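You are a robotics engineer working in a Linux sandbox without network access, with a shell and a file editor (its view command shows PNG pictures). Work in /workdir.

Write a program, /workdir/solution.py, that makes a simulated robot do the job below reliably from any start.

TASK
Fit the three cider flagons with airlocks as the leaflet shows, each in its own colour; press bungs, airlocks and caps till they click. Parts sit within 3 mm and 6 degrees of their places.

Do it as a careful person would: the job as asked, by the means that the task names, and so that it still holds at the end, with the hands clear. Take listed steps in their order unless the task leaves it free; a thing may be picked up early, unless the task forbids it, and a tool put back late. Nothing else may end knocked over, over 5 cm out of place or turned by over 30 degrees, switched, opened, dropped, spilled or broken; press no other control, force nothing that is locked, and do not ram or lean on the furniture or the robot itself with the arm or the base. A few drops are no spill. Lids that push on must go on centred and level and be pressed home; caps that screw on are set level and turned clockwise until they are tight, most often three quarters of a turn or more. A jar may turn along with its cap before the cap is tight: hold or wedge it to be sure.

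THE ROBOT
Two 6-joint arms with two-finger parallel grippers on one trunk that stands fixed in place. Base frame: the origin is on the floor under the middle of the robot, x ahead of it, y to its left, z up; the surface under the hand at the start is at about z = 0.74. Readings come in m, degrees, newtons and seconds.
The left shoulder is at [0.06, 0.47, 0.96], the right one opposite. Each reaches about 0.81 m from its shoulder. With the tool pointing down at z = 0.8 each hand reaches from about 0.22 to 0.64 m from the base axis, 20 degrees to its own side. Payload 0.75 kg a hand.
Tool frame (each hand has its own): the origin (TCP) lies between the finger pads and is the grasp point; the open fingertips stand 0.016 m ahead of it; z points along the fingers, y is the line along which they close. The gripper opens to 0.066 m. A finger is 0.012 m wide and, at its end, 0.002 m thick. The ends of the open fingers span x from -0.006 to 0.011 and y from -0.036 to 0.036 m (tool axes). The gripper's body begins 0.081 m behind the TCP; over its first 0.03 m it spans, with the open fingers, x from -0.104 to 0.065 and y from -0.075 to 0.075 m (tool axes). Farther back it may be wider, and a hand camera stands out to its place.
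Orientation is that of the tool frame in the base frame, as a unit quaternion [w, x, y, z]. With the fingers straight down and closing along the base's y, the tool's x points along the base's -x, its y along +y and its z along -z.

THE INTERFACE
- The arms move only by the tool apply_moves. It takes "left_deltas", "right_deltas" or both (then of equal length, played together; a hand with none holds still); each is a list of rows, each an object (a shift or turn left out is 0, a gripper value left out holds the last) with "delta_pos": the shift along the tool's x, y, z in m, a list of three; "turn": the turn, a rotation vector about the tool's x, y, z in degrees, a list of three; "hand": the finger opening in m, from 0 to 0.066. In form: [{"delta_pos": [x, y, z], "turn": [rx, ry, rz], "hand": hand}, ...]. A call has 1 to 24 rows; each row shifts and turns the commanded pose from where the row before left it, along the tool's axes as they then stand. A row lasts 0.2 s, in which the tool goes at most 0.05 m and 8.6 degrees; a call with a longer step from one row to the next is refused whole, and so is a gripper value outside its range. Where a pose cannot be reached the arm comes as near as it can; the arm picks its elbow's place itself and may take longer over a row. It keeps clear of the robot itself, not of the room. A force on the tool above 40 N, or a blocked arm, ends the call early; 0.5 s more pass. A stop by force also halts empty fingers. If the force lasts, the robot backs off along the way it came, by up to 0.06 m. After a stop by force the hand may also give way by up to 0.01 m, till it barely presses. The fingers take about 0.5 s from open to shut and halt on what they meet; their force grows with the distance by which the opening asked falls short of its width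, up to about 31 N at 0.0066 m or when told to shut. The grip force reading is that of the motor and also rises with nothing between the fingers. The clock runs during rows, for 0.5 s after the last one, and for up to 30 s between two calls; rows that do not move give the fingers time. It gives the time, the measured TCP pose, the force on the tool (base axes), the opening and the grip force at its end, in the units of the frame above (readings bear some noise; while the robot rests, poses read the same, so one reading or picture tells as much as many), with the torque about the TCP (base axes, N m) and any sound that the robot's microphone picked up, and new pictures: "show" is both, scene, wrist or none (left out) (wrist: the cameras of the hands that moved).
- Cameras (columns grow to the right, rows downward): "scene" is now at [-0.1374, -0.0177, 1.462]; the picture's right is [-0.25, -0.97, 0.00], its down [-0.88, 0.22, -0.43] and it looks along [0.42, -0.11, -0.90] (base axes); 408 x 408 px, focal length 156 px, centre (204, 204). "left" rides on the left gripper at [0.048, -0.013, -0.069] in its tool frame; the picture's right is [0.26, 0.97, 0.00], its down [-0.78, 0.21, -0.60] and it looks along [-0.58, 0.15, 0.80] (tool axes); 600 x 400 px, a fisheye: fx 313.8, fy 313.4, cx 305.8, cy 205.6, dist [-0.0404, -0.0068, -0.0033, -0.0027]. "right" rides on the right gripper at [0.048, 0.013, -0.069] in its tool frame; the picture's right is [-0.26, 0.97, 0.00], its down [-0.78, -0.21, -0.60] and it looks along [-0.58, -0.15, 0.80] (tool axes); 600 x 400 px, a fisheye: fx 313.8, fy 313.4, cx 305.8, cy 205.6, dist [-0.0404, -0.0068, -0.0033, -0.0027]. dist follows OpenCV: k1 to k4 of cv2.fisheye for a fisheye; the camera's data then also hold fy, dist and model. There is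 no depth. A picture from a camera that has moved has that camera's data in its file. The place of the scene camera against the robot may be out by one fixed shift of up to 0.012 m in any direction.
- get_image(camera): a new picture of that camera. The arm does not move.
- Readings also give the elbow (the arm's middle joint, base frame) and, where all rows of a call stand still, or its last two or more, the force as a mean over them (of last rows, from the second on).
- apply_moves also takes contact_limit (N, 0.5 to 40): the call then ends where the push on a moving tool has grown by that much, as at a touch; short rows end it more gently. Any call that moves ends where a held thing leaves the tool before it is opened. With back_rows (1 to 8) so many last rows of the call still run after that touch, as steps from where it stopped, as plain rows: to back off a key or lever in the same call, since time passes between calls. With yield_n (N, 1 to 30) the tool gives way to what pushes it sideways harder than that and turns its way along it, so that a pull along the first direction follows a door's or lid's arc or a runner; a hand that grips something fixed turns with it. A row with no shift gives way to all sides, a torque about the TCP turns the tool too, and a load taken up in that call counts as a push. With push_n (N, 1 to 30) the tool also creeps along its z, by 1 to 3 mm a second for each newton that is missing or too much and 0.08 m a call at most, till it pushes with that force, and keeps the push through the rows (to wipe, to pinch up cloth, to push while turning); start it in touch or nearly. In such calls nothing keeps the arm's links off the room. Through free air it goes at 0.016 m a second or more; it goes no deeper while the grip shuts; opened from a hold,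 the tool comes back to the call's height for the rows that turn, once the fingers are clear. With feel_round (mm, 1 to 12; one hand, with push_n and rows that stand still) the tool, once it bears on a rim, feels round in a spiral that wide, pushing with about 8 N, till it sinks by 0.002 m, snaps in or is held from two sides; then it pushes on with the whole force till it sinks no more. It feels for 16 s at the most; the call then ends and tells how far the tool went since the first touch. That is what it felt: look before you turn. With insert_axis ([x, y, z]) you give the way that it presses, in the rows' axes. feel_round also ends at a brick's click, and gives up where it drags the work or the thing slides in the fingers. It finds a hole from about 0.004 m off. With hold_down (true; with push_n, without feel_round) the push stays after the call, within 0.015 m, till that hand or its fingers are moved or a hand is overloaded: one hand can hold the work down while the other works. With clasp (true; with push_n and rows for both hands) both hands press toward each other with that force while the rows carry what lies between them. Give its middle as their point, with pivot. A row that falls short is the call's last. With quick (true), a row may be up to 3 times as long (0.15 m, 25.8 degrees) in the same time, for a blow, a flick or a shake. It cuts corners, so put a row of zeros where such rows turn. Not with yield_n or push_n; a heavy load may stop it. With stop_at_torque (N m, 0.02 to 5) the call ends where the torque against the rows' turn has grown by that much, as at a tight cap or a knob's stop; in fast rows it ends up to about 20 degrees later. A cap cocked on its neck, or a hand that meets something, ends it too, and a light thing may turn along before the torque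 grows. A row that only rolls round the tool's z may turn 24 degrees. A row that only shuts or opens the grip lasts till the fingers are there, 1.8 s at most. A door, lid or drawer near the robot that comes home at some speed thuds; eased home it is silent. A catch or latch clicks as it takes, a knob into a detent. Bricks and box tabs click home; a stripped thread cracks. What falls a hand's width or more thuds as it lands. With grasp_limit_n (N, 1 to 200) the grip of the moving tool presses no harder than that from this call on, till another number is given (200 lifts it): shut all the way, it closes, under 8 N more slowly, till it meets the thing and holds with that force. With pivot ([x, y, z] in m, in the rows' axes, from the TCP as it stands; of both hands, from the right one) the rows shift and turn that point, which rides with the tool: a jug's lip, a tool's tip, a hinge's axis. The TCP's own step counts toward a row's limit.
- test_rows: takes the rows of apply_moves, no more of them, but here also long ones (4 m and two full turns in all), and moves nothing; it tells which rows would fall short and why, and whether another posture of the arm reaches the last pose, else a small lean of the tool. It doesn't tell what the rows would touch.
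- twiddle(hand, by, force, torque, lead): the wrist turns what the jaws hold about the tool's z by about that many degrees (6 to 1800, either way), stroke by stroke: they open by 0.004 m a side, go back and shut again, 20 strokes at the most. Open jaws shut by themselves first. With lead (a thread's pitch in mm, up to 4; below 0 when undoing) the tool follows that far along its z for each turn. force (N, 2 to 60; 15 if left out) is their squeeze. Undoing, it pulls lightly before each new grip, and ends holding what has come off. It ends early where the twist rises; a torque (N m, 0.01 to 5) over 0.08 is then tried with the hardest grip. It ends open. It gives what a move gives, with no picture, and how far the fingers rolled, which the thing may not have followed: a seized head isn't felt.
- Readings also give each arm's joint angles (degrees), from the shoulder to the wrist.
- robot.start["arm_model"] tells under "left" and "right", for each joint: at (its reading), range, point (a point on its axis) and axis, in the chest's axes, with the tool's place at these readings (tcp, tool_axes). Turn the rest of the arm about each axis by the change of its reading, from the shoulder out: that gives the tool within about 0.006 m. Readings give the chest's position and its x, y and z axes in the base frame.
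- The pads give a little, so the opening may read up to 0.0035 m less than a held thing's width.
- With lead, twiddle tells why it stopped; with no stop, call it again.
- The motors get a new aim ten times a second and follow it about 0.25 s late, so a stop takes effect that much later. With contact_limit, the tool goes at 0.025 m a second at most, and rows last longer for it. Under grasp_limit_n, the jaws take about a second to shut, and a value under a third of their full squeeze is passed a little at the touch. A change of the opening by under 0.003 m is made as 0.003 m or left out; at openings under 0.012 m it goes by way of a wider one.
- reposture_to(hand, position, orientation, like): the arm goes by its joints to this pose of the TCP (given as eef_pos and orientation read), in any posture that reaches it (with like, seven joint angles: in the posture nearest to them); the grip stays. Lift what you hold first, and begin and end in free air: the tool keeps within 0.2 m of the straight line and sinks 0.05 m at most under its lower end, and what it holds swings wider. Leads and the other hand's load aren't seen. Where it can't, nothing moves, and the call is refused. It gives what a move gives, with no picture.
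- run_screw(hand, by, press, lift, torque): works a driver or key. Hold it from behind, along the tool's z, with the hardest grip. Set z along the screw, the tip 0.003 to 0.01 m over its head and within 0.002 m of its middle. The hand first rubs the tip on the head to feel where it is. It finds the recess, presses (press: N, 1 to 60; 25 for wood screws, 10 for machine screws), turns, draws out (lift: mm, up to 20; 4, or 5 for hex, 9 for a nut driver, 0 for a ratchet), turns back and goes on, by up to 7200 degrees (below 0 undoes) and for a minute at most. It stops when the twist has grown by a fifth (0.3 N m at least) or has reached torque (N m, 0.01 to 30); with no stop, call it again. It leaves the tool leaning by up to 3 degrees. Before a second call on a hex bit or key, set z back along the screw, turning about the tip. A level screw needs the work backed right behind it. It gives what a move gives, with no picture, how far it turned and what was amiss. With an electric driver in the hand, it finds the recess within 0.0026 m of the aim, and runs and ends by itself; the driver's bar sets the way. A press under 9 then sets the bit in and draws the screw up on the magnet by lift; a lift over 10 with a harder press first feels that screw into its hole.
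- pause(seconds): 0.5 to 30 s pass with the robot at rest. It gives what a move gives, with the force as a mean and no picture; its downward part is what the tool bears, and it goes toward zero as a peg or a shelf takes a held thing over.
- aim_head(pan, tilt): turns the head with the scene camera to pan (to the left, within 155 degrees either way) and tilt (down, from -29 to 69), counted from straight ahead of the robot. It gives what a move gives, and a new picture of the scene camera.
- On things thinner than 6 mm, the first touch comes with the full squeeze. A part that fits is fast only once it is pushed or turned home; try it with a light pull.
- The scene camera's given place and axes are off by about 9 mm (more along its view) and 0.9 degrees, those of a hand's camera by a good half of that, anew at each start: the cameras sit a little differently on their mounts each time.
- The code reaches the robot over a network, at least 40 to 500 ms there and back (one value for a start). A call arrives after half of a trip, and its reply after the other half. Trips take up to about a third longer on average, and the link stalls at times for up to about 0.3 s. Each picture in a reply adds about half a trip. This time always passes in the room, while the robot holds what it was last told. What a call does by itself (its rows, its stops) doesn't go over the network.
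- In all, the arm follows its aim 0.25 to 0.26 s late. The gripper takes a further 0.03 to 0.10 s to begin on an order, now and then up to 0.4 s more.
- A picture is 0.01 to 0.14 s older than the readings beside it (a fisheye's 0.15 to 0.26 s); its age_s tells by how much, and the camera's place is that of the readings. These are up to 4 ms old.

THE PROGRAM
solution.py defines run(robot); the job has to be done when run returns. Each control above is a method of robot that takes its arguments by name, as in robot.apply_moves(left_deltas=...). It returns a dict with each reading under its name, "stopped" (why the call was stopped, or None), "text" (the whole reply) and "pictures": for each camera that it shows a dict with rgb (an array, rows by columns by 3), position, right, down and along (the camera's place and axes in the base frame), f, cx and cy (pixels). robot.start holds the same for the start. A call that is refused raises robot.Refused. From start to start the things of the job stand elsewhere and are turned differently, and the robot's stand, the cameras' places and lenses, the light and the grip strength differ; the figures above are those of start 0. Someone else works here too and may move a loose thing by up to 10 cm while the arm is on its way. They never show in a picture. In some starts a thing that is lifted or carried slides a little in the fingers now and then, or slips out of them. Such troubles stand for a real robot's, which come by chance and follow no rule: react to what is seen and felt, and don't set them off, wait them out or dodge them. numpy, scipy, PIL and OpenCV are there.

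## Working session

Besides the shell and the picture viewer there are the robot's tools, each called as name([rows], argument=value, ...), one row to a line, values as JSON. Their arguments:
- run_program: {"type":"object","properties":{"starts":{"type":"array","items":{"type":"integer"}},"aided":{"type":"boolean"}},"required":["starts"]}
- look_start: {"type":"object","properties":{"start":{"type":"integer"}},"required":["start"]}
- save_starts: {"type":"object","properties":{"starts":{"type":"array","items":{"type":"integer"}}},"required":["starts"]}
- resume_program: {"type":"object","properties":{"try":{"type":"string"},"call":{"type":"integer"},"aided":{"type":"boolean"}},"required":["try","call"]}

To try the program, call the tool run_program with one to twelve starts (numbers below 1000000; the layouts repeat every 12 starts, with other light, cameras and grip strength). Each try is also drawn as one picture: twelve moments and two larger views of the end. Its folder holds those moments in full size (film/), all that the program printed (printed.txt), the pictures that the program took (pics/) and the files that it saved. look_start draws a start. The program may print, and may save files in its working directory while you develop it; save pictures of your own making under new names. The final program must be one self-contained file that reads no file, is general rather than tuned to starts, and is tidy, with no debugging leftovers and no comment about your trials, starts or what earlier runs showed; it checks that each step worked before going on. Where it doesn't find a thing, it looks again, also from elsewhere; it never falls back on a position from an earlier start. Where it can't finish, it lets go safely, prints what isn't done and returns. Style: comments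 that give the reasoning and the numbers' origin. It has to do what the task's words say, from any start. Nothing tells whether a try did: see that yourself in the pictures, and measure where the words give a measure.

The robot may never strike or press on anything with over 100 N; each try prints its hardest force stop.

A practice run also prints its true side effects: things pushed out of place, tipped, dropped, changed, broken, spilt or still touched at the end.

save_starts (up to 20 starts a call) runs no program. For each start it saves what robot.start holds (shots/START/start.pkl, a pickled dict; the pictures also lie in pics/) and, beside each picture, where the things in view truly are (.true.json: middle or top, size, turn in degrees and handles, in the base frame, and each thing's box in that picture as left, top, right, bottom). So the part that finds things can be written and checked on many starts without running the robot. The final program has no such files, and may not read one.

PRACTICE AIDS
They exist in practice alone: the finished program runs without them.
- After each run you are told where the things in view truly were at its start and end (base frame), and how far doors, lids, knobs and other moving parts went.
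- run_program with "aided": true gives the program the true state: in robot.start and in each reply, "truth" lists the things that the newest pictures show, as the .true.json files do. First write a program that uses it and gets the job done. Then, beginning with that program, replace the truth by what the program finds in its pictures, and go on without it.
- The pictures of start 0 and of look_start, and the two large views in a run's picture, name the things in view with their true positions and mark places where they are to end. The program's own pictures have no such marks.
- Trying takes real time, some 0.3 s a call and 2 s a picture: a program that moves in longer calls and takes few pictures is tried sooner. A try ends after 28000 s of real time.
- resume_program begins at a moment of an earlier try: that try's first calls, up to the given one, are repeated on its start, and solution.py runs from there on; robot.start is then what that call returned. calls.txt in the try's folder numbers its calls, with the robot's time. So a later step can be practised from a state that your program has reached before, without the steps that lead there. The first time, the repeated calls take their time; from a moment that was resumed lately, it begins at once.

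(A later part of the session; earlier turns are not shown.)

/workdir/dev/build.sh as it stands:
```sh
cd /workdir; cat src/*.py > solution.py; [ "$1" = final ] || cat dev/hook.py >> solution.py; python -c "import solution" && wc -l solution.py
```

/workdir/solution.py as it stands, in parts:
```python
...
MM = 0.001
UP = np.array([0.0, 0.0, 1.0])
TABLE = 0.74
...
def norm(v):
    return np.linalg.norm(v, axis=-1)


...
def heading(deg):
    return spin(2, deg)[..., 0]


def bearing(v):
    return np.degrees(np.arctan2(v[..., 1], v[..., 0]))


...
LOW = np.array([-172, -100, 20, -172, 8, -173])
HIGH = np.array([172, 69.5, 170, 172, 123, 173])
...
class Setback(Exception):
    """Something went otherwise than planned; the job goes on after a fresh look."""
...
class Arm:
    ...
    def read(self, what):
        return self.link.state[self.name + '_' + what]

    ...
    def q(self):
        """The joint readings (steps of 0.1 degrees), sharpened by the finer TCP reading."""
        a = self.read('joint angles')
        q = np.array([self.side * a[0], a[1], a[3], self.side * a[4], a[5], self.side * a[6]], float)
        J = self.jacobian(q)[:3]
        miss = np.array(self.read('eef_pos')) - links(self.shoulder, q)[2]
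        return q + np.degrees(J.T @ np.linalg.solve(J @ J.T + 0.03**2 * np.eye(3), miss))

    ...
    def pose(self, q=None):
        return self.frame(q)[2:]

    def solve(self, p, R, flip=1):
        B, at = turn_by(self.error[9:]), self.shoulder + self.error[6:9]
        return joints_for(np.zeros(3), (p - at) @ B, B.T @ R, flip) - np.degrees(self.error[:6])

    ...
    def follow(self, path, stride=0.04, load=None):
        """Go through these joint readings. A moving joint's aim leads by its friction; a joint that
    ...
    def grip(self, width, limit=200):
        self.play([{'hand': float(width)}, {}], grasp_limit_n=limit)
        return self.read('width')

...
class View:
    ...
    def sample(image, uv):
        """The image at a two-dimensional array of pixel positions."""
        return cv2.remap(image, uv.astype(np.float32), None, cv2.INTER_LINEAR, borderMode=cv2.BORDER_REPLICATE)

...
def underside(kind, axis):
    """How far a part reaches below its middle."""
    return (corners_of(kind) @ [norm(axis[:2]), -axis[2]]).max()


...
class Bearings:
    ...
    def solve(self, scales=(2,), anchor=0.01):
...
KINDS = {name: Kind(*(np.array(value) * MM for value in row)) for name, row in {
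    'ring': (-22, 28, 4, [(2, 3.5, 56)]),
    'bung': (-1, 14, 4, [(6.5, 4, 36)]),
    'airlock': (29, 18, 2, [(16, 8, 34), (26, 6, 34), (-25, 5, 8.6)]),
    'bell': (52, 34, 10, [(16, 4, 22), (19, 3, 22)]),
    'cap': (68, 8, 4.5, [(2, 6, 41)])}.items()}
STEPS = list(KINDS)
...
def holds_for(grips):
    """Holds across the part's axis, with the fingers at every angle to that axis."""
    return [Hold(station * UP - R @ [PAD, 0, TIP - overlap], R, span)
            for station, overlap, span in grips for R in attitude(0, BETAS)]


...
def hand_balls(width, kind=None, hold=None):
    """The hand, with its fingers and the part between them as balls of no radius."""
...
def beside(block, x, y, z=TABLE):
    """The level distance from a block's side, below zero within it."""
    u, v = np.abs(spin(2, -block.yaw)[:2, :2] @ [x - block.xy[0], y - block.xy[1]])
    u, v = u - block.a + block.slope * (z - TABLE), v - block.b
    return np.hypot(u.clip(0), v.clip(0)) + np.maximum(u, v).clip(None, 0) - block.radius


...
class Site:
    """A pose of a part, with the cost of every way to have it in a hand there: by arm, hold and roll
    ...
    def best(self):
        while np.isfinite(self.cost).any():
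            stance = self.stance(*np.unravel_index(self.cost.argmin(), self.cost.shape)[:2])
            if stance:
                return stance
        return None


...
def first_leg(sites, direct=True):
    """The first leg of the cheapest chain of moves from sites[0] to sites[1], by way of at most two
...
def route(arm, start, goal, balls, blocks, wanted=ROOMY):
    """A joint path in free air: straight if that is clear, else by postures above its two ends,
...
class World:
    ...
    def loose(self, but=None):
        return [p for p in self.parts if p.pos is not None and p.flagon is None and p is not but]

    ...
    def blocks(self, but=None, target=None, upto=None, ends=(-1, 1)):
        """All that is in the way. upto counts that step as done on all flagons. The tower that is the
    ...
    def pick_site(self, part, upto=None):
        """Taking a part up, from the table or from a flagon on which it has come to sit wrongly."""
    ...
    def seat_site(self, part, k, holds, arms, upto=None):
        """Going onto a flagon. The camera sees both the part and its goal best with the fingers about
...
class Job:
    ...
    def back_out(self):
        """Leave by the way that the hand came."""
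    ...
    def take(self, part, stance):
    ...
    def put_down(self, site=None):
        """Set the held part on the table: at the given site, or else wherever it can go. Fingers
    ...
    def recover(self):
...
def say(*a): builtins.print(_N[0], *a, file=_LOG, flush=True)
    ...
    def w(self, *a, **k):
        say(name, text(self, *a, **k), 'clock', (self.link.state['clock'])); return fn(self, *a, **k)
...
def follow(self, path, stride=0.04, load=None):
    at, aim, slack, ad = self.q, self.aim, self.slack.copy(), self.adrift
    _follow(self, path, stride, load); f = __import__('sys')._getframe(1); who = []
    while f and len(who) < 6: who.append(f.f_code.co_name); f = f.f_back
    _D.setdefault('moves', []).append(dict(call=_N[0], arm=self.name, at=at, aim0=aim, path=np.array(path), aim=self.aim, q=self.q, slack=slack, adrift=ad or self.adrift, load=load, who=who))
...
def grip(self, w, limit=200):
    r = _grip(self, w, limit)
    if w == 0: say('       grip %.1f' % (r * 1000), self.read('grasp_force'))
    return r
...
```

```bash
cd /workdir; cat src/40_find.py
```

```text
# ---------------------------------------------------------------- finding things
# The tilts of its axis (degrees from upright) at which a part can rest; the first is the usual one.
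RESTS = {'ring': (0, 90), 'bung': (0, 180, 90, 60), 'airlock': (90, 180), 'bell': (0, 180, 90), 'cap': (0, 180, 90)}
Sighting = namedtuple('Sighting', 'kind colour pos axis score view')


def corners_of(kind):
    return np.concatenate([p.solid.corners for p in pieces_of(kind, None)])


def underside(kind, axis):
    """How far a part reaches below its middle."""
    return (corners_of(kind) @ [norm(axis[:2]), -axis[2]]).max()


def whiteness(view):
    """How much brighter than the table round it each colourless pixel is, from 0 to 1."""
    light = cv2.resize(view.light, None, fx=0.25, fy=0.25, interpolation=cv2.INTER_AREA)
    grey = np.float32((cv2.resize(view.tint, light.shape[::-1]) < 0.3) & (light > 0.5 * np.median(light[:35])))
    size = int(np.clip(0.1 * view.f[0] / 4 / (view.eye[2] - TABLE), 15, 61)) | 1
    filler = cv2.GaussianBlur(light * grey, (0, 0), size / 3) / (cv2.GaussianBlur(grey, (0, 0), size / 3) + 1e-6)
    table = cv2.medianBlur(np.uint8(255 * np.where(grey > 0, light, filler)), size)
    table = cv2.resize(np.float32(table) / 255, view.light.shape[::-1])
    return ramp(view.light / (table + 0.02), 1.05, 1.17) * ramp(view.tint, 0.3, 0.2)


class Patch:
    """The piece of a picture round one blob, against which guesses at what it is are scored."""

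    def __init__(self, view, colour, blob, share, others):
        self.view, self.colour, self.others = view, colour, others
        rows, columns = np.nonzero(blob)
        self.middle = np.array([columns.mean(), rows.mean()])
        half = 0.05 * view.f[0] / norm(view.on_level(self.middle, TABLE + 0.015) - view.eye)
        uv = self.middle + np.stack(np.meshgrid(*[np.linspace(-half, half, 44)] * 2), -1)
        near = cv2.dilate(np.uint8(blob), np.ones((5, 5)))
        shade = view.sample(share * near * np.minimum(view.light / np.percentile(view.light[blob], 75), 1), uv)
        rays = view.rays(uv).reshape(-1, 3)
        ends = view.on_level(uv, TABLE + 0.03).reshape(-1, 3)
        free = view.shows(ends, 1)
        for body in others:
            free &= view.depths(*body, rays).min(0) > norm(ends - view.eye)
        self.uv, self.rays, self.shade = uv.reshape(-1, 2)[free], rays[free], shade.ravel()[free]

    def drawn(self, pieces, pos, R):
        """The body's shade by light from above, with its hollows dark; NaN behind clear plastic."""
        solid, eye, rays = pieces[0].solid, (self.view.eye - pos) @ R, self.rays @ R
        far, face = solid.cast(eye, rays)
        hit = np.isfinite(far)
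        out, up = solid.normals[face].T
        rise = out * (unit((eye + rays * np.where(hit, far, 0)[:, None])[:, :2]) @ R[2, :2]) + up * R[2, 2]
        hollow = (out < -0.5) | ((up < -0.5) & (solid.corners[face, 1] > 5 * MM))
        shade = hit * np.where(hollow, 0.45, 0.7 + 0.3 * rise)
        for piece in pieces[1:]:
            shade[piece.solid.cast(eye, rays)[0] < far] = np.nan
        return shade

    def likeness(self, shade):
        return np.nansum(np.minimum(shade, self.shade)) / (np.nansum(np.maximum(shade, self.shade)) + 1e-6)

    def guess(self, kind, axis):
        """The part at rest with this axis, shifted till it covers the blob."""
        pieces, R, z = pieces_of(kind, self.colour), frame_of(axis), TABLE + underside(kind, axis)
        aim = self.middle
        for _ in range(2):
            shade = np.nan_to_num(self.drawn(pieces, self.view.on_level(aim, z), R))
            if shade.sum() > 0 and self.shade.sum() > 0:
                aim = aim + self.shade @ self.uv / self.shade.sum() - shade @ self.uv / shade.sum()
        pos = self.view.on_level(aim, z)
        return self.likeness(self.drawn(pieces, pos, R)), kind, pos, R

    def identify(self, kinds, any_rest, slack):
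        """The best reading of the blob. slack is how far out the camera's place may be, in mm."""
        best = Sighting(None, None, None, None, 0.0, self.view)
        for kind in kinds:
            for tilt in RESTS[kind][:None if any_rest else 1]:
                lying = tilt % 180 != 0
                guesses = [self.guess(kind, spin(2, yaw) @ spin(1, tilt) @ UP) for yaw in range(0, 360, 30 if lying else 360)]
                for like, _, pos, R in sorted(guesses, key=lambda g: -g[0])[:2]:
                    if like > 0.25:
                        pieces = pieces_of(kind, self.colour)
                        prior = doubt([10 + slack, 10 + slack, slack], [slack / 2, slack / 2, 15 if lying else 1])
                        reach = 2 + 0.005 * self.view.f[0] / norm(pos - self.view.eye)
                        found = fit(self.view, pieces, pos, R, prior, (reach, reach * 0.7, 3, 2), self.others)
                        score = self.likeness(self.drawn(pieces, found.pos, found.R)) * (0.5 + found.quality / 2)
                        if found.count > 15 and score > best.score:
                            best = Sighting(kind, self.colour, found.pos, found.R[:, 2], score, self.view)
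        return best


def scan(view, wanted, where, others=(), any_rest=False, slack=2.0):
    """Sightings of parts on the table. wanted maps each colour to the kinds that are looked for;
    where tells for a place on the table whether to look there."""
    found = []
    for colour, kinds in wanted.items():
        share = whiteness(view) if colour == 'white' else view.paint[colour]
        mask = cv2.morphologyEx(np.uint8(share > 0.5), cv2.MORPH_OPEN, np.ones((3, 3)))
        count, labels, boxes, middles = cv2.connectedComponentsWithStats(mask)
        for i in range(1, count):
            pos = view.on_level(middles[i], TABLE + 0.015)
            area = boxes[i, cv2.CC_STAT_AREA] * (norm(pos - view.eye) / view.f[0] / MM) ** 2
            if 150 < area < 3200 and norm(pos - view.eye) < 0.65 and view.inside(middles[i]) and where(pos):
                found.append(Patch(view, colour, labels == i, share, others).identify(kinds, any_rest, slack))
    return [s for s in found if s.score > 0.45]


def clusters(sightings):
    """Sightings grouped by what and where they are, the best borne out first."""
    groups = []
    for s in sorted(sightings, key=lambda s: -s.score):
        group = next((g for g in groups if g[0][:2] == s[:2] and norm(g[0].pos - s.pos) < 0.02), None)
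        groups.append([s]) if group is None else group.append(s)
    return sorted(groups, key=lambda g: -sum((s.score - 0.4) ** 2 for s in g))


class Bearings:
    """Self-calibration. The joints' zeros and the arms' stands are chosen so that all pictures agree
    on where each landmark is, and put it at its known height. Lengths of the residuals are in units
    of what is left unexplained: about 1 mm and 0.2 degrees across the view, 2 % along it."""
    SPREAD = np.r_[np.radians([1, 1, 1, 3, 3, 3]), [8 * MM] * 3, [0.005] * 3]

    def __init__(self, arms):
        self.arms, self.marks, self.seen = arms, {}, []

    def add(self, view, name, pos, z):
        self.marks.setdefault(name, np.r_[pos[:2], z])
        self.seen.append((view.arm, view.q, name, (pos - view.eye) @ view.axes))

    def solve(self, scales=(2,), anchor=0.01):
        names, arms = list(self.marks), self.arms
        marks = np.array([self.marks[n] for n in names])
        owner, index = (np.array(c) for c in zip(*[(arms.index(s[0]), names.index(s[2])) for s in self.seen]))
        joints, seen = np.array([s[1] for s in self.seen]), np.array([s[3] for s in self.seen])
        ray, far = unit(seen), norm(seen)[:, None]

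        def residuals(errors, marks):
            r = np.zeros(seen.shape)
            for k, arm in enumerate(arms):
                arm.error = errors[k]
                tcp, R = arm.pose(joints[owner == k])
                r[owner == k] = (np.einsum('ni,nij->nj', marks[index[owner == k]] - tcp, R) - arm.lens) @ arm.lens_axes
            along = ((r - seen) * ray).sum(1)[:, None] * ray
            return (r - seen - along) / (MM + 0.0035 * far) + along / (MM + 0.02 * far)

        errors, home = np.array([a.error for a in arms]), marks.copy()
        trust = np.r_[np.tile(self.SPREAD, 2), np.full(2 * len(names), anchor)] ** -2
        for scale in scales:
            r = residuals(errors, marks)
            J = np.zeros((len(r), 3, len(trust)))
            for i, e in enumerate(np.eye(12)):
                J[np.arange(len(r)), :, 12 * owner + i] = (residuals(errors + 1e-6 * e, marks) - r) / 1e-6
            for i, e in enumerate(np.eye(3)[:2]):
                J[np.arange(len(r)), :, 24 + 2 * index + i] = (residuals(errors, marks + 1e-6 * e) - r) / 1e-6
            J, w = J.reshape(r.size, -1), np.repeat(1 / (1 + (norm(r) / scale) ** 2), 3)
            state = np.r_[errors.ravel(), (marks - home)[:, :2].ravel()]
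            step = -np.linalg.solve(J.T @ (J * w[:, None]) + np.diag(trust), J.T @ (w * r.ravel()) + trust * state)
            errors = errors + step[:24].reshape(2, 12)
            marks[:, :2] += step[24:].reshape(-1, 2)
        self.marks = dict(zip(names, marks))
        return np.median(norm(residuals(errors, marks)))


class Grid:
    """Cells on the table, as far as the arms can reach."""

    def __init__(self, cell):
        self.cell, self.corner = cell, np.array([0.0, -1.05])
        self.xy = self.corner + np.stack(np.mgrid[0:1.1:cell, 0:2.1:cell], -1)

    def index(self, points):
        i = np.clip(np.rint((points[..., :2] - self.corner) / self.cell).astype(int), 0, np.array(self.xy.shape[:2]) - 1)
        return i[..., 0], i[..., 1]

    def gather(self, views, z, image):
        """The mean, over the views that show it, of each cell's value at height z in image(view)."""
        points = np.dstack([self.xy, np.full(self.xy.shape[:2], z)])
        total, count = 0.0, 0.0
        for view in views:
            uv = view.project(points)
            coarse = np.stack(np.meshgrid(*[np.arange(0.0, n, 4) for n in view.light.shape[::-1]]), -1)
            open_ = np.float32(view.shows(view.eye + 0.3 * view.rays(coarse), 1))
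            weight = (view.sample(open_, uv / 4) > 0.99) * view.inside(uv) * ramp(norm(points - view.eye), 0.7, 0.45)
            total, count = total + weight * view.sample(np.float32(image(view)), uv), count + weight
        return np.float32(total / (count + 0.3))

    def response(self, image, pattern, size, yaw):
        """At each cell, the image's mean where pattern(x, y) is above zero less its mean where below."""
        offsets = np.stack(np.mgrid[-size:size + 1e-6:self.cell, -size:size + 1e-6:self.cell], -1)
        kernel = pattern(*np.moveaxis(offsets @ spin(2, yaw)[:2, :2], -1, 0))
        kernel = np.where(kernel > 0, kernel / kernel[kernel > 0].sum(), kernel / -kernel[kernel < 0].sum())
        return cv2.filter2D(image, -1, np.float32(kernel), borderType=cv2.BORDER_CONSTANT)

    def match(self, image, pattern, size, yaws):
        """The place and yaw at which the pattern fits the image best, and its score."""
        scores = np.array([self.response(image, pattern, size, yaw) for yaw in yaws])
        k, i, j = np.unravel_index(scores.argmax(), scores.shape)
        return self.xy[i, j], yaws[k], float(scores[k, i, j])


def band(x, y, inner, outer):
    return 1.0 * (np.hypot(x, y) >= inner) * (np.hypot(x, y) < outer)


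def find_necks(views, grid, ringed):
    """The middle neck and the row's yaw, from three marks a pitch apart: the coloured rings, whose
    tops are 0.016 m under the mouths, or else the mouths, as dark discs in brown rims. The score
    is that of the faintest mark, since two alone leave it open which is the middle one."""
    def dark_in_brown(view):
        level = np.log(view.light + 0.02)
        return cv2.GaussianBlur(view.paint['brown'], (0, 0), 3) * ramp(cv2.GaussianBlur(level, (0, 0), 10) - level, 0.1, 0.6)
    if ringed:
        image = grid.gather(views, MOUTH - 0.016, lambda view: sum(view.paint[c] for c in COLOURS))
        marks = grid.response(image, lambda x, y: band(x, y, 0.02, 0.028) - band(x, y, 0.033, 0.04), 0.04, 0)
    else:
        image = grid.gather(views, MOUTH, dark_in_brown)
        marks = grid.response(image, lambda x, y: band(x, y, 0, 0.01) - band(x, y, 0.015, 0.022), 0.024, 0)
    middles, yaws = grid.xy[marks > marks.max() / 3], np.arange(-90, 90, 2)
    score = np.minimum.reduce([marks[grid.index(middles[:, None] + k * PITCH * heading(yaws + 90)[:, :2])] for k in (-1, 0, 1)])
    i, j = np.unravel_index(score.argmax(), score.shape)
    return middles[i], yaws[j], score[i, j]


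def find_stand(views, grid, carrier):
    """The wooden airlock stand, 0.19 by 0.06 m, with table round it."""
    wood = grid.gather(views, TABLE + 0.026, lambda v: v.paint['brown'])
    wood[carrier] = 0.3

    def pattern(x, y):
        out = np.maximum(np.abs(x) - 0.03, np.abs(y) - 0.095)
        return (out < 0) * 1.0 - ((out > 0.008) & (out < 0.03))
    return grid.match(wood, pattern, 0.14, range(-90, 90, 3))


def find_table(views, grid):
    """The bare table's cells, and the foot of the leaflet: a straight edge, 0.42 m long, behind
    which the ground looks warmer than the table without being wood."""
    def warmth(view):
        warm = (view.rgb[..., 0] - view.rgb[..., 2]) / (view.light + 0.05)
        return warm - np.median(warm[:150][(view.light[:150] > 0.2) & (view.tint[:150] < 0.25)])
    paper = grid.gather(views, TABLE, lambda v: ramp(warmth(v), 0.03, 0.08) * ramp(v.tint, 0.3, 0.22))
    bare = grid.gather(views, TABLE, lambda v: ramp(warmth(v), 0.08, 0.03) * ramp(v.tint, 0.35, 0.28))

    def pattern(x, y):
        return np.sign(x) * ((np.abs(x) < 0.04) & (np.abs(y) < 0.21))
    return bare, grid.match(paper, pattern, 0.22, range(-40, 41, 2))


def read_stripes(views, mouths):
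    """Each flagon's colour, from the stripe round its label, 0.07 m above the table."""
    normals, votes = heading(np.arange(0, 360, 10)), np.zeros((3, 3))
    for view, k, z in itertools.product(views, range(3), (0.066, 0.07, 0.074)):
        points = np.r_[mouths[k][:2], TABLE + z] + 0.044 * normals
        seen = view.shows(points) & ((unit(view.eye - points) * normals).sum(1) > 0.3)
        votes[k] += [view.sample(view.paint[c], view.project(points)[None])[0] @ seen for c in COLOURS]
    order = max(itertools.permutations(range(3)), key=lambda order: votes[range(3), order].sum())
    return [COLOURS[i] for i in order]
```

```bash
cd /workdir; cat dev/mkres.py; sed -n 60,100p dev/lib.py
```

```text
"""mkres.py RUN... : dev build + calibration of those runs + exp.py (for resume_program)"""
import sys,pickle,glob,numpy as np,re
src=''.join(open(f).read() for f in sorted(glob.glob('/workdir/src/*.py')))+open('/workdir/dev/hook.py').read()
cal={}
for run in sys.argv[2:]:
    D=pickle.load(open(f'/workdir/runs/{run}/d.pkl','rb')); cal[run]=({h:[a.tolist() for a in c] for h,c in D['cal'].items()},{c['clock']:i+1 for i,c in enumerate(D['calls'])} and [c['right_eef_pos'] for c in D['calls']][-1])
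open('/workdir/solution.py','w').write(src+'\nCAL=%r\n'%cal+'''
def resumed(robot):
    robot.start['pictures']={}
    for h in ('left','right'): robot.start['pictures'].update(robot.get_image(camera=h)['pictures'])
    job=Job(robot); cal=min(CAL.values(),key=lambda c:norm(np.subtract(c[1],robot.start['right_eef_pos'])))[0]
    for a in job.arms: a.error,a.lens,a.lens_axes=(np.array(x) for x in cal[a.name])
    return job
'''+open(sys.argv[1]).read())
        def read(s,w): return s._w
        def sync(s): pass
        def follow(s,*a,**k): pass
        def grip(s,*a,**k): pass
        def look(s):
            n=next(looks); L=R.D['looks'][n]; assert L['arm']==s.name and n<18; s._q,s._w=L['q'],L['width']
            v=View(s,dict(L['cam'],rgb=cv2.imread(R.files[n])[...,::-1].copy())); v.truth=L['truth']; J.V.append(v); return v
    J.arms=[]; J.V=[]
    for h in('right','left'):
        a=RA.__new__(RA); a.__dict__.update(R.arms[h].__dict__); a.error=np.zeros(12); a._q=np.array([0,0,90,0,60,0.]); a.shunned=[]; J.arms.append(a)
    J.world,J.grid=World(J.arms),Grid(.004); J.search=lambda:None; J.survey(); J.R=R; J.truth={}
    for v in J.V:
        for t in v.truth: J.truth[t['name']]=t
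    return J
```

```bash
cd /workdir; cat > dev/exp_trouble.py <<'E'

# ---- trouble on purpose (development only)
import random
_R = random.Random(); _MODE = _R.choice(MODES); say('PRINT mode', _MODE)
_sv = Job.survey
def survey(self):
    _sv(self); w = self.world
    if _MODE != 'far': return
    for kind in _R.sample(['ring', 'bung', 'cap', 'bell', 'airlock'], 3):
        for part in [p for p in w.loose() if p.kind == kind]:
            pick = w.pick_site(part); holds = holds_for(KINDS[kind].grips - [0, 6 * MM, 0])
            pick = Site(w.arms, kind, holds, part.pos, part.axis, w.blocks(part)); leg = None
            if not pick.best(): continue
            arm = pick.best().arm
            for r in np.arange(0.77, 0.72, -0.003):
                spots = [arm.shoulder[:2] + r * heading(b)[:2] for b in range(-40, 41, 4)]
                spots = [s for s in spots if w.bare(s[None])[0] and min(beside(b, *s[:, None])[0] for b in w.blocks(part)) > 0.07 and min(norm(s - a.shoulder[:2]) for a in w.arms) > r - 1e-3]
                if not spots: continue
                axis = heading(bearing(spots[0] - arm.shoulder[:2]) + _R.choice([0, 180])) if kind == 'airlock' else UP
                leg = first_leg([pick, Site(w.arms, kind, holds, np.r_[spots[0], TABLE + underside(kind, axis)], axis, w.blocks(part))])
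                if leg: break
            if leg:
                say('PRINT far', part.name, 'r %.3f' % r, leg.site.pos)
                try: self.take(part, leg.take); self.put_down(leg.site)
                except Setback as e:
                    say('PRINT far failed', e); self.recover()
                    if self.part: self.put_down()
                break
Job.survey = survey
_drops = set(_R.sample([k + str(i) for k in STEPS for i in range(3)], 4)) if _MODE == 'drop' else set()
_ins = Job.insert; _seen = {}
def insert(self, k):
    key = self.part.kind + str(k)
    if key in _drops:
        _drops.remove(key); arm = self.arm; site = self.world.seat_site(self.part, k, [self.hold], [arm]).best()
        if site:
            goal = arm.solve(site.tcp + site.way[-1], site.R); self.back_out(); self.aimed = site
            path = route(arm, arm.q.clip(LOW, HIGH), goal, hand_balls(arm.read('width'), self.part.kind, self.hold), self.world.blocks(self.part))
            f = _R.choice([0.1, 0.25, 0.5, 0.8]); arm.follow([arm.q + f * (path[0] - arm.q)])
            say('PRINT drop', self.part.name, arm.pose()[0] * 1000); arm.grip(0.066); arm.grip(0)
            raise Setback('slip')
    return _ins(self, k)
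Job.insert = insert
E
sh dev/build.sh; echo "MODES=['far','drop','drop']" >> solution.py; cat dev/exp_trouble.py >> solution.py; cd /tmp && python -c "
import sys; sys.path.insert(0,'/workdir'); import solution"
```

```text
2030 solution.py
```

run_program(starts=[60,61,62,65,68,71,72,74,77], aided=true)

```text
start 60: the program ran to its end; ended at 1193 s after 726 calls; force stops 0; side effects: none; picture: runs/043_start60/film.png
truly, at the start (base frame, m): red neck ring middle [0.33, -0.066, 0.746], turned 128.0 degrees; float bell middle [0.3, -0.524, 0.761], turned 119.0 degrees; green neck ring middle [0.528, 0.039, 0.746], turned -149.0 degrees; float bell middle [0.256, -0.506, 0.761], turned -14.0 degrees; purple neck ring middle [0.263, -0.424, 0.746], turned -10.0 degrees; float bell middle [0.516, -0.701, 0.761], turned 3.0 degrees; red bung middle [0.499, -0.054, 0.753], turned -123.0 degrees; red airlock middle [0.528, -0.306, 0.757], turned -53.0 degrees; red dust cap middle [0.292, -0.618, 0.751], turned -7.0 degrees; green airlock middle [0.514, -0.599, 0.757], turned -160.0 degrees; green dust cap middle [0.592, -0.408, 0.751], turned -29.0 degrees; purple bung middle [0.34, 0.169, 0.753], turned 45.0 degrees; purple airlock middle [0.46, -0.725, 0.757], turned -94.0 degrees; purple dust cap middle [0.298, -0.172, 0.751], turned -130.0 degrees; flagon carrier middle [0.4, -0.3, 0.81], turned -90.0 degrees; airlock stand middle [0.395, -0.62, 0.753], turned -90.0 degrees
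truly, at the end (base frame, m): red neck ring middle [0.4, -0.189, 0.858], turned 45.0 degrees; float bell middle [0.399, -0.301, 0.932], turned 29.0 degrees; green neck ring middle [0.4, -0.3, 0.858], turned -113.0 degrees; float bell middle [0.4, -0.41, 0.932], turned 84.0 degrees; purple neck ring middle [0.4, -0.41, 0.858], turned -47.0 degrees; red bung middle [0.4, -0.19, 0.879], turned -127.0 degrees; red dust cap middle [0.4, -0.19, 0.948], turned -61.0 degrees; green bung middle [0.4, -0.3, 0.879], turned 12.0 degrees; green airlock middle [0.4, -0.3, 0.909], turned -172.0 degrees; green dust cap middle [0.4, -0.3, 0.948], turned -165.0 degrees; purple bung middle [0.4, -0.41, 0.879], turned -79.0 degrees; purple airlock middle [0.4, -0.41, 0.909], turned 169.0 degrees; purple dust cap middle [0.4, -0.41, 0.948], turned -131.0 degrees; airlock stand middle [0.395, -0.62, 0.753], turned -90.0 degrees

start 61: the program ran to its end; ended at 1428 s after 831 calls; force stops 0; side effects: none; picture: runs/043_start61/film.png
truly, at the start (base frame, m): red neck ring middle [0.334, 0.011, 0.746], turned 142.0 degrees; float bell middle [0.303, -0.546, 0.761], turned -2.0 degrees; green neck ring middle [0.54, 0.075, 0.746], turned 138.0 degrees; float bell middle [0.59, -0.256, 0.761], turned -161.0 degrees; purple neck ring middle [0.388, 0.161, 0.746], turned -54.0 degrees; float bell middle [0.286, -0.604, 0.761], turned -96.0 degrees; red bung middle [0.558, -0.089, 0.753], turned -50.0 degrees; red airlock middle [0.606, -0.433, 0.757], turned 21.0 degrees; red dust cap middle [0.641, -0.577, 0.751], turned 155.0 degrees; green bung middle [0.589, 0.168, 0.753], turned -10.0 degrees; green airlock middle [0.541, -0.466, 0.757], turned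 -94.0 degrees; green dust cap middle [0.3, -0.417, 0.751], turned -174.0 degrees; purple bung middle [0.306, 0.16, 0.753], turned 153.0 degrees; purple airlock middle [0.331, -0.257, 0.757], turned -5.0 degrees; purple dust cap middle [0.586, -0.173, 0.751], turned -101.0 degrees; flagon carrier middle [0.45, -0.2, 0.81], turned -90.0 degrees
truly, at the end (base frame, m): red neck ring middle [0.447, -0.09, 0.858], turned 149.0 degrees; float bell middle [0.449, -0.31, 0.932], turned -99.0 degrees; green neck ring middle [0.447, -0.2, 0.858], turned 24.0 degrees; purple neck ring middle [0.449, -0.308, 0.858], turned 112.0 degrees; red bung middle [0.448, -0.089, 0.879], turned -103.0 degrees; red dust cap middle [0.448, -0.089, 0.949], turned -152.0 degrees; green bung middle [0.448, -0.199, 0.879], turned -139.0 degrees; green airlock middle [0.448, -0.199, 0.909], turned -122.0 degrees; green dust cap middle [0.448, -0.199, 0.948], turned 81.0 degrees; purple bung middle [0.449, -0.309, 0.879], turned 161.0 degrees; purple airlock middle [0.449, -0.309, 0.909], turned 160.0 degrees; purple dust cap middle [0.449, -0.309, 0.948], turned -126.0 degrees; airlock stand middle [0.417, -0.529, 0.753], turned -98.0 degrees

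start 62: the program ran to its end; ended at 1309 s after 817 calls; force stops 0; side effects: none; picture: runs/043_start62/film.png
truly, at the start (base frame, m): red neck ring middle [0.534, 0.217, 0.746], turned 115.0 degrees; float bell middle [0.587, -0.083, 0.761], turned -38.0 degrees; green neck ring middle [0.37, 0.222, 0.746], turned -85.0 degrees; float bell middle [0.538, -0.166, 0.761], turned 156.0 degrees; purple neck ring middle [0.373, 0.331, 0.746], turned -167.0 degrees; float bell middle [0.557, -0.541, 0.761], turned 138.0 degrees; red bung middle [0.641, 0.114, 0.753], turned -44.0 degrees; red airlock middle [0.316, -0.61, 0.757], turned -54.0 degrees; red dust cap middle [0.57, -0.464, 0.751], turned -29.0 degrees; green bung middle [0.504, 0.299, 0.753], turned -75.0 degrees; green airlock middle [0.664, -0.374, 0.757], turned 125.0 degrees; green dust cap middle [0.58, -0.334, 0.751], turned -67.0 degrees; purple bung middle [0.392, 0.136, 0.753], turned 136.0 degrees; purple airlock middle [0.342, -0.491, 0.757], turned -64.0 degrees; purple dust cap middle [0.319, -0.206, 0.751], turned -135.0 degrees; flagon carrier middle [0.45, -0.1, 0.81], turned -90.0 degrees
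truly, at the end (base frame, m): red neck ring middle [0.449, 0.011, 0.858], turned 84.0 degrees; float bell middle [0.45, -0.209, 0.932], turned -53.0 degrees; green neck ring middle [0.45, -0.099, 0.858], turned -42.0 degrees; float bell middle [0.45, -0.1, 0.932], turned 89.0 degrees; purple neck ring middle [0.45, -0.21, 0.858], turned 110.0 degrees; red bung middle [0.45, 0.01, 0.879], turned -82.0 degrees; red airlock middle [0.45, 0.01, 0.909], turned 173.0 degrees; red dust cap middle [0.45, 0.01, 0.949], turned 123.0 degrees; green bung middle [0.45, -0.1, 0.879], turned -40.0 degrees; green airlock middle [0.45, -0.1, 0.909], turned -176.0 degrees; green dust cap middle [0.45, -0.1, 0.948], turned -29.0 degrees; purple bung middle [0.45, -0.21, 0.879], turned 31.0 degrees; purple airlock middle [0.45, -0.21, 0.909], turned -174.0 degrees; purple dust cap middle [0.45, -0.21, 0.948], turned -60.0 degrees; airlock stand middle [0.445, -0.42, 0.753], turned -90.0 degrees

start 65: the program ran to its end; ended at 1470 s after 839 calls; force stops 0; side effects: none; picture: runs/043_start65/film.png
truly, at the start (base frame, m): red neck ring middle [0.316, 0.061, 0.746], turned 137.0 degrees; float bell middle [0.613, -0.13, 0.761], turned -65.0 degrees; green neck ring middle [0.469, 0.175, 0.746], turned -41.0 degrees; float bell middle [0.584, -0.297, 0.761], turned 159.0 degrees; purple neck ring middle [0.3, -0.055, 0.746], turned 87.0 degrees; float bell middle [0.613, -0.416, 0.761], turned 139.0 degrees; red bung middle [0.534, 0.392, 0.753], turned 140.0 degrees; red airlock middle [0.302, -0.136, 0.757], turned 135.0 degrees; red dust cap middle [0.539, -0.473, 0.751], turned -138.0 degrees; green bung middle [0.382, 0.357, 0.753], turned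 147.0 degrees; green airlock middle [0.402, -0.533, 0.757], turned 92.0 degrees; green dust cap middle [0.335, -0.34, 0.751], turned 99.0 degrees; purple bung middle [0.591, 0.177, 0.753], turned -147.0 degrees; purple airlock middle [0.329, -0.218, 0.757], turned -159.0 degrees; purple dust cap middle [0.31, -0.444, 0.751], turned 87.0 degrees; flagon carrier middle [0.45, -0.1, 0.81], turned -90.0 degrees
truly, at the end (base frame, m): red neck ring middle [0.451, 0.01, 0.858], turned -146.0 degrees; float bell middle [0.451, -0.1, 0.932], turned -102.0 degrees; green neck ring middle [0.45, -0.1, 0.858], turned -13.0 degrees; float bell middle [0.449, -0.21, 0.932], turned 174.0 degrees; purple neck ring middle [0.449, -0.209, 0.858], turned 76.0 degrees; red bung middle [0.45, 0.01, 0.879], turned 42.0 degrees; red airlock middle [0.45, 0.01, 0.909], turned -159.0 degrees; red dust cap middle [0.45, 0.01, 0.948], turned -51.0 degrees; green bung middle [0.45, -0.1, 0.879], turned 34.0 degrees; green airlock middle [0.45, -0.1, 0.909], turned -156.0 degrees; green dust cap middle [0.449, -0.101, 0.949], turned -125.0 degrees; purple bung middle [0.45, -0.21, 0.879], turned 163.0 degrees; purple airlock middle [0.45, -0.21, 0.909], turned 171.0 degrees; purple dust cap middle [0.45, -0.21, 0.948], turned -108.0 degrees; airlock stand middle [0.445, -0.42, 0.753], turned -90.0 degrees

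start 68: the program ran to its end; ended at 1318 s after 719 calls; force stops 0; side effects: none; picture: runs/043_start68/film.png
truly, at the start (base frame, m): red neck ring middle [0.427, 0.127, 0.746], turned 119.0 degrees; float bell middle [0.68, -0.583, 0.761], turned -75.0 degrees; green neck ring middle [0.325, -0.011, 0.746], turned -5.0 degrees; float bell middle [0.606, -0.547, 0.761], turned 20.0 degrees; purple neck ring middle [0.453, 0.026, 0.746], turned 159.0 degrees; float bell middle [0.567, -0.501, 0.761], turned -37.0 degrees; red bung middle [0.42, 0.263, 0.753], turned 153.0 degrees; red airlock middle [0.536, -0.745, 0.757], turned -76.0 degrees; red dust cap middle [0.59, -0.405, 0.751], turned -48.0 degrees; green bung middle [0.349, -0.136, 0.753], turned 27.0 degrees; green airlock middle [0.514, -0.458, 0.757], turned 47.0 degrees; green dust cap middle [0.331, -0.486, 0.751], turned -172.0 degrees; purple bung middle [0.573, -0.248, 0.753], turned 99.0 degrees; purple airlock middle [0.294, -0.251, 0.757], turned -109.0 degrees; purple dust cap middle [0.365, -0.729, 0.751], turned 62.0 degrees; flagon carrier middle [0.45, -0.25, 0.81], turned -90.0 degrees
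truly, at the end (base frame, m): red neck ring middle [0.451, -0.141, 0.858], turned 51.0 degrees; green neck ring middle [0.449, -0.251, 0.858], turned -51.0 degrees; float bell middle [0.45, -0.36, 0.932], turned 43.0 degrees; purple neck ring middle [0.45, -0.359, 0.858], turned 93.0 degrees; float bell middle [0.45, -0.25, 0.932], turned 0.0 degrees; red bung middle [0.45, -0.14, 0.879], turned -171.0 degrees; red airlock middle [0.45, -0.14, 0.909], turned 151.0 degrees; red dust cap middle [0.45, -0.14, 0.948], turned -18.0 degrees; green bung middle [0.45, -0.25, 0.879], turned 115.0 degrees; green airlock middle [0.45, -0.25, 0.909], turned 76.0 degrees; green dust cap middle [0.45, -0.25, 0.948], turned 91.0 degrees; purple bung middle [0.45, -0.36, 0.879], turned -22.0 degrees; purple airlock middle [0.45, -0.36, 0.909], turned 179.0 degrees; purple dust cap middle [0.45, -0.36, 0.948], turned 72.0 degrees; airlock stand middle [0.445, -0.57, 0.753], turned -90.0 degrees

start 71: the program ran to its end; ended at 445 s after 212 calls; force stops 0; side effects: none; picture: runs/043_start71/film.png
truly, at the start (base frame, m): red neck ring middle [0.287, -0.126, 0.746], turned -15.0 degrees; float bell middle [0.392, -0.728, 0.761], turned -9.0 degrees; green neck ring middle [0.252, 0.121, 0.746], turned -87.0 degrees; float bell middle [0.293, -0.493, 0.761], turned 117.0 degrees; purple neck ring middle [0.581, 0.011, 0.746], turned 133.0 degrees; float bell middle [0.333, -0.615, 0.761], turned -2.0 degrees; red bung middle [0.549, 0.207, 0.753], turned -129.0 degrees; red airlock middle [0.55, -0.412, 0.757], turned -174.0 degrees; red dust cap middle [0.317, -0.763, 0.751], turned 18.0 degrees; green bung middle [0.563, -0.156, 0.753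], turned 74.0 degrees; green airlock middle [0.52, -0.52, 0.757], turned -60.0 degrees; green dust cap middle [0.554, -0.615, 0.751], turned 141.0 degrees; purple bung middle [0.542, -0.243, 0.753], turned 58.0 degrees; purple airlock middle [0.29, -0.377, 0.757], turned 114.0 degrees; purple dust cap middle [0.511, -0.334, 0.751], turned 13.0 degrees; flagon carrier middle [0.4, -0.25, 0.81], turned -90.0 degrees
truly, at the end (base frame, m): red neck ring middle [0.399, -0.14, 0.858], turned 45.0 degrees; float bell middle [0.392, -0.728, 0.761], turned -9.0 degrees; green neck ring middle [0.401, -0.25, 0.858], turned 122.0 degrees; float bell middle [0.293, -0.493, 0.761], turned 117.0 degrees; purple neck ring middle [0.399, -0.36, 0.858], turned 22.0 degrees; float bell middle [0.333, -0.615, 0.761], turned -2.0 degrees; red bung middle [0.549, 0.207, 0.753], turned -129.0 degrees; red airlock middle [0.55, -0.412, 0.757], turned -174.0 degrees; red dust cap middle [0.317, -0.763, 0.751], turned 18.0 degrees; green airlock middle [0.52, -0.52, 0.757], turned -60.0 degrees; green dust cap middle [0.554, -0.615, 0.751], turned 141.0 degrees; purple bung middle [0.542, -0.243, 0.753], turned 58.0 degrees; purple airlock middle [0.29, -0.377, 0.757], turned 114.0 degrees; purple dust cap middle [0.511, -0.334, 0.751], turned 13.0 degrees; airlock stand middle [0.395, -0.57, 0.753], turned -90.0 degrees

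start 72: the program ran to its end; ended at 1157 s after 698 calls; force stops 0; side effects: none; picture: runs/043_start72/film.png
truly, at the start (base frame, m): red neck ring middle [0.33, -0.066, 0.746], turned 128.0 degrees; float bell middle [0.3, -0.524, 0.761], turned 119.0 degrees; green neck ring middle [0.528, 0.039, 0.746], turned -149.0 degrees; float bell middle [0.256, -0.506, 0.761], turned -14.0 degrees; purple neck ring middle [0.263, -0.424, 0.746], turned -10.0 degrees; float bell middle [0.516, -0.701, 0.761], turned 3.0 degrees; red bung middle [0.499, -0.054, 0.753], turned -123.0 degrees; red airlock middle [0.528, -0.306, 0.757], turned -53.0 degrees; red dust cap middle [0.292, -0.618, 0.751], turned -7.0 degrees; green bung middle [0.569, -0.221, 0.753], turned 10.0 degrees; green airlock middle [0.514, -0.599, 0.757], turned -160.0 degrees; green dust cap middle [0.592, -0.408, 0.751], turned -29.0 degrees; purple bung middle [0.34, 0.169, 0.753], turned 45.0 degrees; purple airlock middle [0.46, -0.725, 0.757], turned -94.0 degrees; purple dust cap middle [0.298, -0.172, 0.751], turned -130.0 degrees; flagon carrier middle [0.4, -0.3, 0.81], turned -90.0 degrees
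truly, at the end (base frame, m): red neck ring middle [0.4, -0.191, 0.858], turned 46.0 degrees; float bell middle [0.399, -0.3, 0.932], turned 29.0 degrees; green neck ring middle [0.4, -0.3, 0.858], turned 136.0 degrees; float bell middle [0.4, -0.41, 0.932], turned -117.0 degrees; purple neck ring middle [0.399, -0.41, 0.858], turned 28.0 degrees; red bung middle [0.4, -0.19, 0.879], turned -128.0 degrees; red airlock middle [0.4, -0.19, 0.909], turned -166.0 degrees; red dust cap middle [0.4, -0.19, 0.948], turned -64.0 degrees; green bung middle [0.4, -0.3, 0.879], turned 12.0 degrees; green airlock middle [0.4, -0.3, 0.909], turned -113.0 degrees; green dust cap middle [0.4, -0.3, 0.948], turned -60.0 degrees; purple bung middle [0.4, -0.41, 0.879], turned 43.0 degrees; purple airlock middle [0.4, -0.41, 0.909], turned 142.0 degrees; purple dust cap middle [0.4, -0.41, 0.948], turned -96.0 degrees; airlock stand middle [0.395, -0.62, 0.753], turned -90.0 degrees

start 74: the program ran to its end; ended at 1450 s after 823 calls; force stops 0; side effects: none; picture: runs/043_start74/film.png
truly, at the start (base frame, m): red neck ring middle [0.534, 0.217, 0.746], turned 115.0 degrees; float bell middle [0.587, -0.083, 0.761], turned -38.0 degrees; green neck ring middle [0.37, 0.222, 0.746], turned -85.0 degrees; float bell middle [0.538, -0.166, 0.761], turned 156.0 degrees; purple neck ring middle [0.373, 0.331, 0.746], turned -167.0 degrees; float bell middle [0.557, -0.541, 0.761], turned 138.0 degrees; red bung middle [0.641, 0.114, 0.753], turned -44.0 degrees; red airlock middle [0.316, -0.61, 0.757], turned -54.0 degrees; red dust cap middle [0.57, -0.464, 0.751], turned -29.0 degrees; green bung middle [0.504, 0.299, 0.753], turned -75.0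 degrees; green airlock middle [0.664, -0.374, 0.757], turned 125.0 degrees; green dust cap middle [0.58, -0.334, 0.751], turned -67.0 degrees; purple bung middle [0.392, 0.136, 0.753], turned 136.0 degrees; purple airlock middle [0.342, -0.491, 0.757], turned -64.0 degrees; purple dust cap middle [0.319, -0.206, 0.751], turned -135.0 degrees; airlock stand middle [0.445, -0.42, 0.753], turned -90.0 degrees
truly, at the end (base frame, m): red neck ring middle [0.449, 0.011, 0.858], turned 84.0 degrees; float bell middle [0.449, -0.211, 0.932], turned -53.0 degrees; green neck ring middle [0.45, -0.1, 0.858], turned -26.0 degrees; float bell middle [0.45, -0.1, 0.932], turned 88.0 degrees; purple neck ring middle [0.449, -0.211, 0.858], turned 109.0 degrees; red bung middle [0.45, 0.01, 0.879], turned -82.0 degrees; red airlock middle [0.45, 0.01, 0.909], turned 177.0 degrees; red dust cap middle [0.45, 0.01, 0.948], turned 74.0 degrees; green bung middle [0.45, -0.1, 0.879], turned -51.0 degrees; green airlock middle [0.45, -0.1, 0.909], turned 8.0 degrees; green dust cap middle [0.45, -0.1, 0.949], turned -42.0 degrees; purple bung middle [0.45, -0.21, 0.879], turned 31.0 degrees; purple airlock middle [0.45, -0.21, 0.909], turned 179.0 degrees; purple dust cap middle [0.45, -0.21, 0.948], turned -61.0 degrees; airlock stand middle [0.445, -0.42, 0.753], turned -90.0 degrees

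start 77: the program ran to its end; ended at 1230 s after 733 calls; force stops 0; side effects: none; picture: runs/043_start77/film.png
truly, at the start (base frame, m): red neck ring middle [0.316, 0.061, 0.746], turned 137.0 degrees; float bell middle [0.613, -0.13, 0.761], turned -65.0 degrees; green neck ring middle [0.469, 0.175, 0.746], turned -41.0 degrees; float bell middle [0.584, -0.297, 0.761], turned 159.0 degrees; purple neck ring middle [0.3, -0.055, 0.746], turned 87.0 degrees; red bung middle [0.534, 0.392, 0.753], turned 140.0 degrees; red airlock middle [0.302, -0.136, 0.757], turned 135.0 degrees; red dust cap middle [0.539, -0.473, 0.751], turned -138.0 degrees; green bung middle [0.382, 0.357, 0.753], turned 147.0 degrees; green airlock middle [0.402, -0.533, 0.757], turned 92.0 degrees; green dust cap middle [0.335, -0.34, 0.751], turned 99.0 degrees; purple bung middle [0.591, 0.177, 0.753], turned -147.0 degrees; purple airlock middle [0.329, -0.218, 0.757], turned -159.0 degrees; purple dust cap middle [0.31, -0.444, 0.751], turned 87.0 degrees; airlock stand middle [0.445, -0.42, 0.753], turned -90.0 degrees; flagon carrier middle [0.45, -0.1, 0.81], turned -90.0 degrees
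truly, at the end (base frame, m): red neck ring middle [0.449, 0.01, 0.858], turned 52.0 degrees; float bell middle [0.45, -0.101, 0.932], turned -65.0 degrees; green neck ring middle [0.45, -0.101, 0.858], turned 3.0 degrees; float bell middle [0.449, -0.21, 0.932], turned 174.0 degrees; purple neck ring middle [0.449, -0.211, 0.858], turned 35.0 degrees; red bung middle [0.45, 0.01, 0.879], turned 43.0 degrees; red airlock middle [0.45, 0.01, 0.909], turned -157.0 degrees; red dust cap middle [0.45, 0.01, 0.949], turned -27.0 degrees; green bung middle [0.45, -0.1, 0.879], turned 35.0 degrees; green airlock middle [0.45, -0.1, 0.909], turned -156.0 degrees; green dust cap middle [0.45, -0.1, 0.948], turned -133.0 degrees; purple bung middle [0.45, -0.21, 0.879], turned 170.0 degrees; purple airlock middle [0.45, -0.21, 0.909], turned -173.0 degrees; purple dust cap middle [0.45, -0.21, 0.948], turned -107.0 degrees; airlock stand middle [0.445, -0.42, 0.753], turned -90.0 degrees
```

```bash
cd /workdir; for s in 60 61 62 65 68 71 72 74 77; do echo "== $s"; grep -E "PRINT|Trace|!!|press_by" runs/043_start$s/log.txt | grep -v '!! snap None' | cut -c1-150; done
```

```text
== 60
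0 PRINT mode drop
196 PRINT drop purple bung [466.  -28.7 870.8]
198 PRINT fitting the purple bung: slip
207 PRINT fitting the purple bung: the purple bung has been moved
495 PRINT drop white bell [ 285.5 -522.   866.2]
497 PRINT fitting the white bell: slip
549 PRINT drop white bell [ 544.5 -418.4  953.3]
550   !! thud None 
551 PRINT fitting the white bell: slip
603 PRINT drop green cap [ 588.6 -413.8  840.8]
605 PRINT fitting the green cap: slip
685   !! pop None 
726 PRINT all three airlocks are fitted
== 61
0 PRINT mode drop
153 PRINT drop red ring [347.8   7.4 839.4]
155 PRINT fitting the red ring: slip
475 PRINT drop purple airlock [287.3  45.3 847.2]
477 PRINT fitting the purple airlock: slip
547 PRINT drop red airlock [ 617.3 -440.9  885.1]
548   !! thud None 
549 PRINT fitting the red airlock: slip
748 PRINT drop purple cap [ 592.9 -165.   844. ]
750 PRINT fitting the purple cap: slip
790   !! snap, pop None 
831 PRINT all three airlocks are fitted
== 62
0 PRINT mode drop
58 PRINT drop green ring [390.6 249.2 916.4]
59   !! thud None 
60 PRINT fitting the green ring: slip
162 PRINT drop red ring [539.1 216.6 852.3]
164 PRINT fitting the red ring: slip
467 PRINT drop red airlock [ 322.6 -604.4  867.8]
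468   !! thud None 
469 PRINT fitting the red airlock: slip
738 PRINT drop red cap [ 577.8 -462.4  885.4]
739   !! thud None 
740 PRINT fitting the red cap: slip
817 PRINT all three airlocks are fitted
== 65
0 PRINT mode far
44 PRINT far red cap r 0.746 [ 0.7 -0.8  0.8]
47 PRINT far failed the red cap has been moved
47 PRINT far red ring r 0.740 [ 0.7 -0.8  0.7]
69 PRINT far white bell r 0.740 [ 0.8 -0.7  0.8]
80 PRINT far failed the grip on the white bell failed
106 PRINT fitting the green ring: something is in the way
538 PRINT fitting the white bell: the white bell has been moved
680 PRINT fitting the white bell: the flagons were not where they had been
839 PRINT all three airlocks are fitted
== 68
0 PRINT mode drop
57 PRINT drop green ring [327.7 -15.3 880.1]
58   !! thud None 
59 PRINT fitting the green ring: slip
166 PRINT drop green bung [ 344.3 -134.6  860.3]
168 PRINT fitting the green bung: slip
406 PRINT drop red airlock [ 592.6 -492.4 1014.2]
407   !! thud None 
408 PRINT fitting the red airlock: slip
545 PRINT fitting the white bell: the white bell has been moved
632 PRINT drop purple cap [ 364.3 -735.5  831. ]
634 PRINT fitting the purple cap: slip
719 PRINT all three airlocks are fitted
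== 71
0 PRINT mode drop
93 PRINT drop purple ring [540.8 -23.  834. ]
95 PRINT fitting the purple ring: slip
158 PRINT fitting the green bung: the green bung has been moved
171 PRINT drop green bung [ 441.1 -203.5  952.6]
173 PRINT fitting the green bung: slip
211 PRINT stopped: not to be found: green bung
212 PRINT not done: red bung, green bung, purple bung, red airlock, green airlock, purple airlock, white bell, white bell, white bell, red cap, green 
== 72
0 PRINT mode drop
83 PRINT fitting the purple ring: the purple ring has been moved
97 PRINT drop purple ring [ 286.3 -500.5  893.4]
98   !! thud None 
99 PRINT fitting the purple ring: slip
306 PRINT drop green airlock [ 464.3 -474.4  941.1]
307   !! thud None 
308 PRINT fitting the green airlock: slip
539 PRINT drop white bell [ 551.6 -566.9  905.4]
540   !! thud None 
541 PRINT fitting the white bell: slip
618 PRINT drop purple cap [ 295.2 -159.3  993.7]
619   !! thud None 
620 PRINT fitting the purple cap: slip
698 PRINT all three airlocks are fitted
== 74
0 PRINT mode drop
141 PRINT drop red ring [537.6 217.  880.6]
142   !! thud None 
143 PRINT fitting the red ring: slip
366 PRINT drop green airlock [ 661.6 -369.6  852.2]
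368 PRINT fitting the green airlock: slip
479 PRINT drop red airlock [ 320.5 -602.3  840.5]
481 PRINT fitting the red airlock: slip
685 PRINT drop green cap [ 588.5 -333.7  884. ]
686   !! thud None 
687 PRINT fitting the green cap: slip
823 PRINT all three airlocks are fitted
== 77
0 PRINT mode far
44 PRINT far red cap r 0.746 [ 0.7 -0.8  0.8]
49 PRINT far failed the red cap is not where it was
50 PRINT far red airlock r 0.761 [0.8 0.3 0.8]
56 PRINT far failed a place is out of reach
57 PRINT far red ring r 0.740 [ 0.7 -0.8  0.7]
648   !! snap, pop None 
733 PRINT all three airlocks are fitted
```

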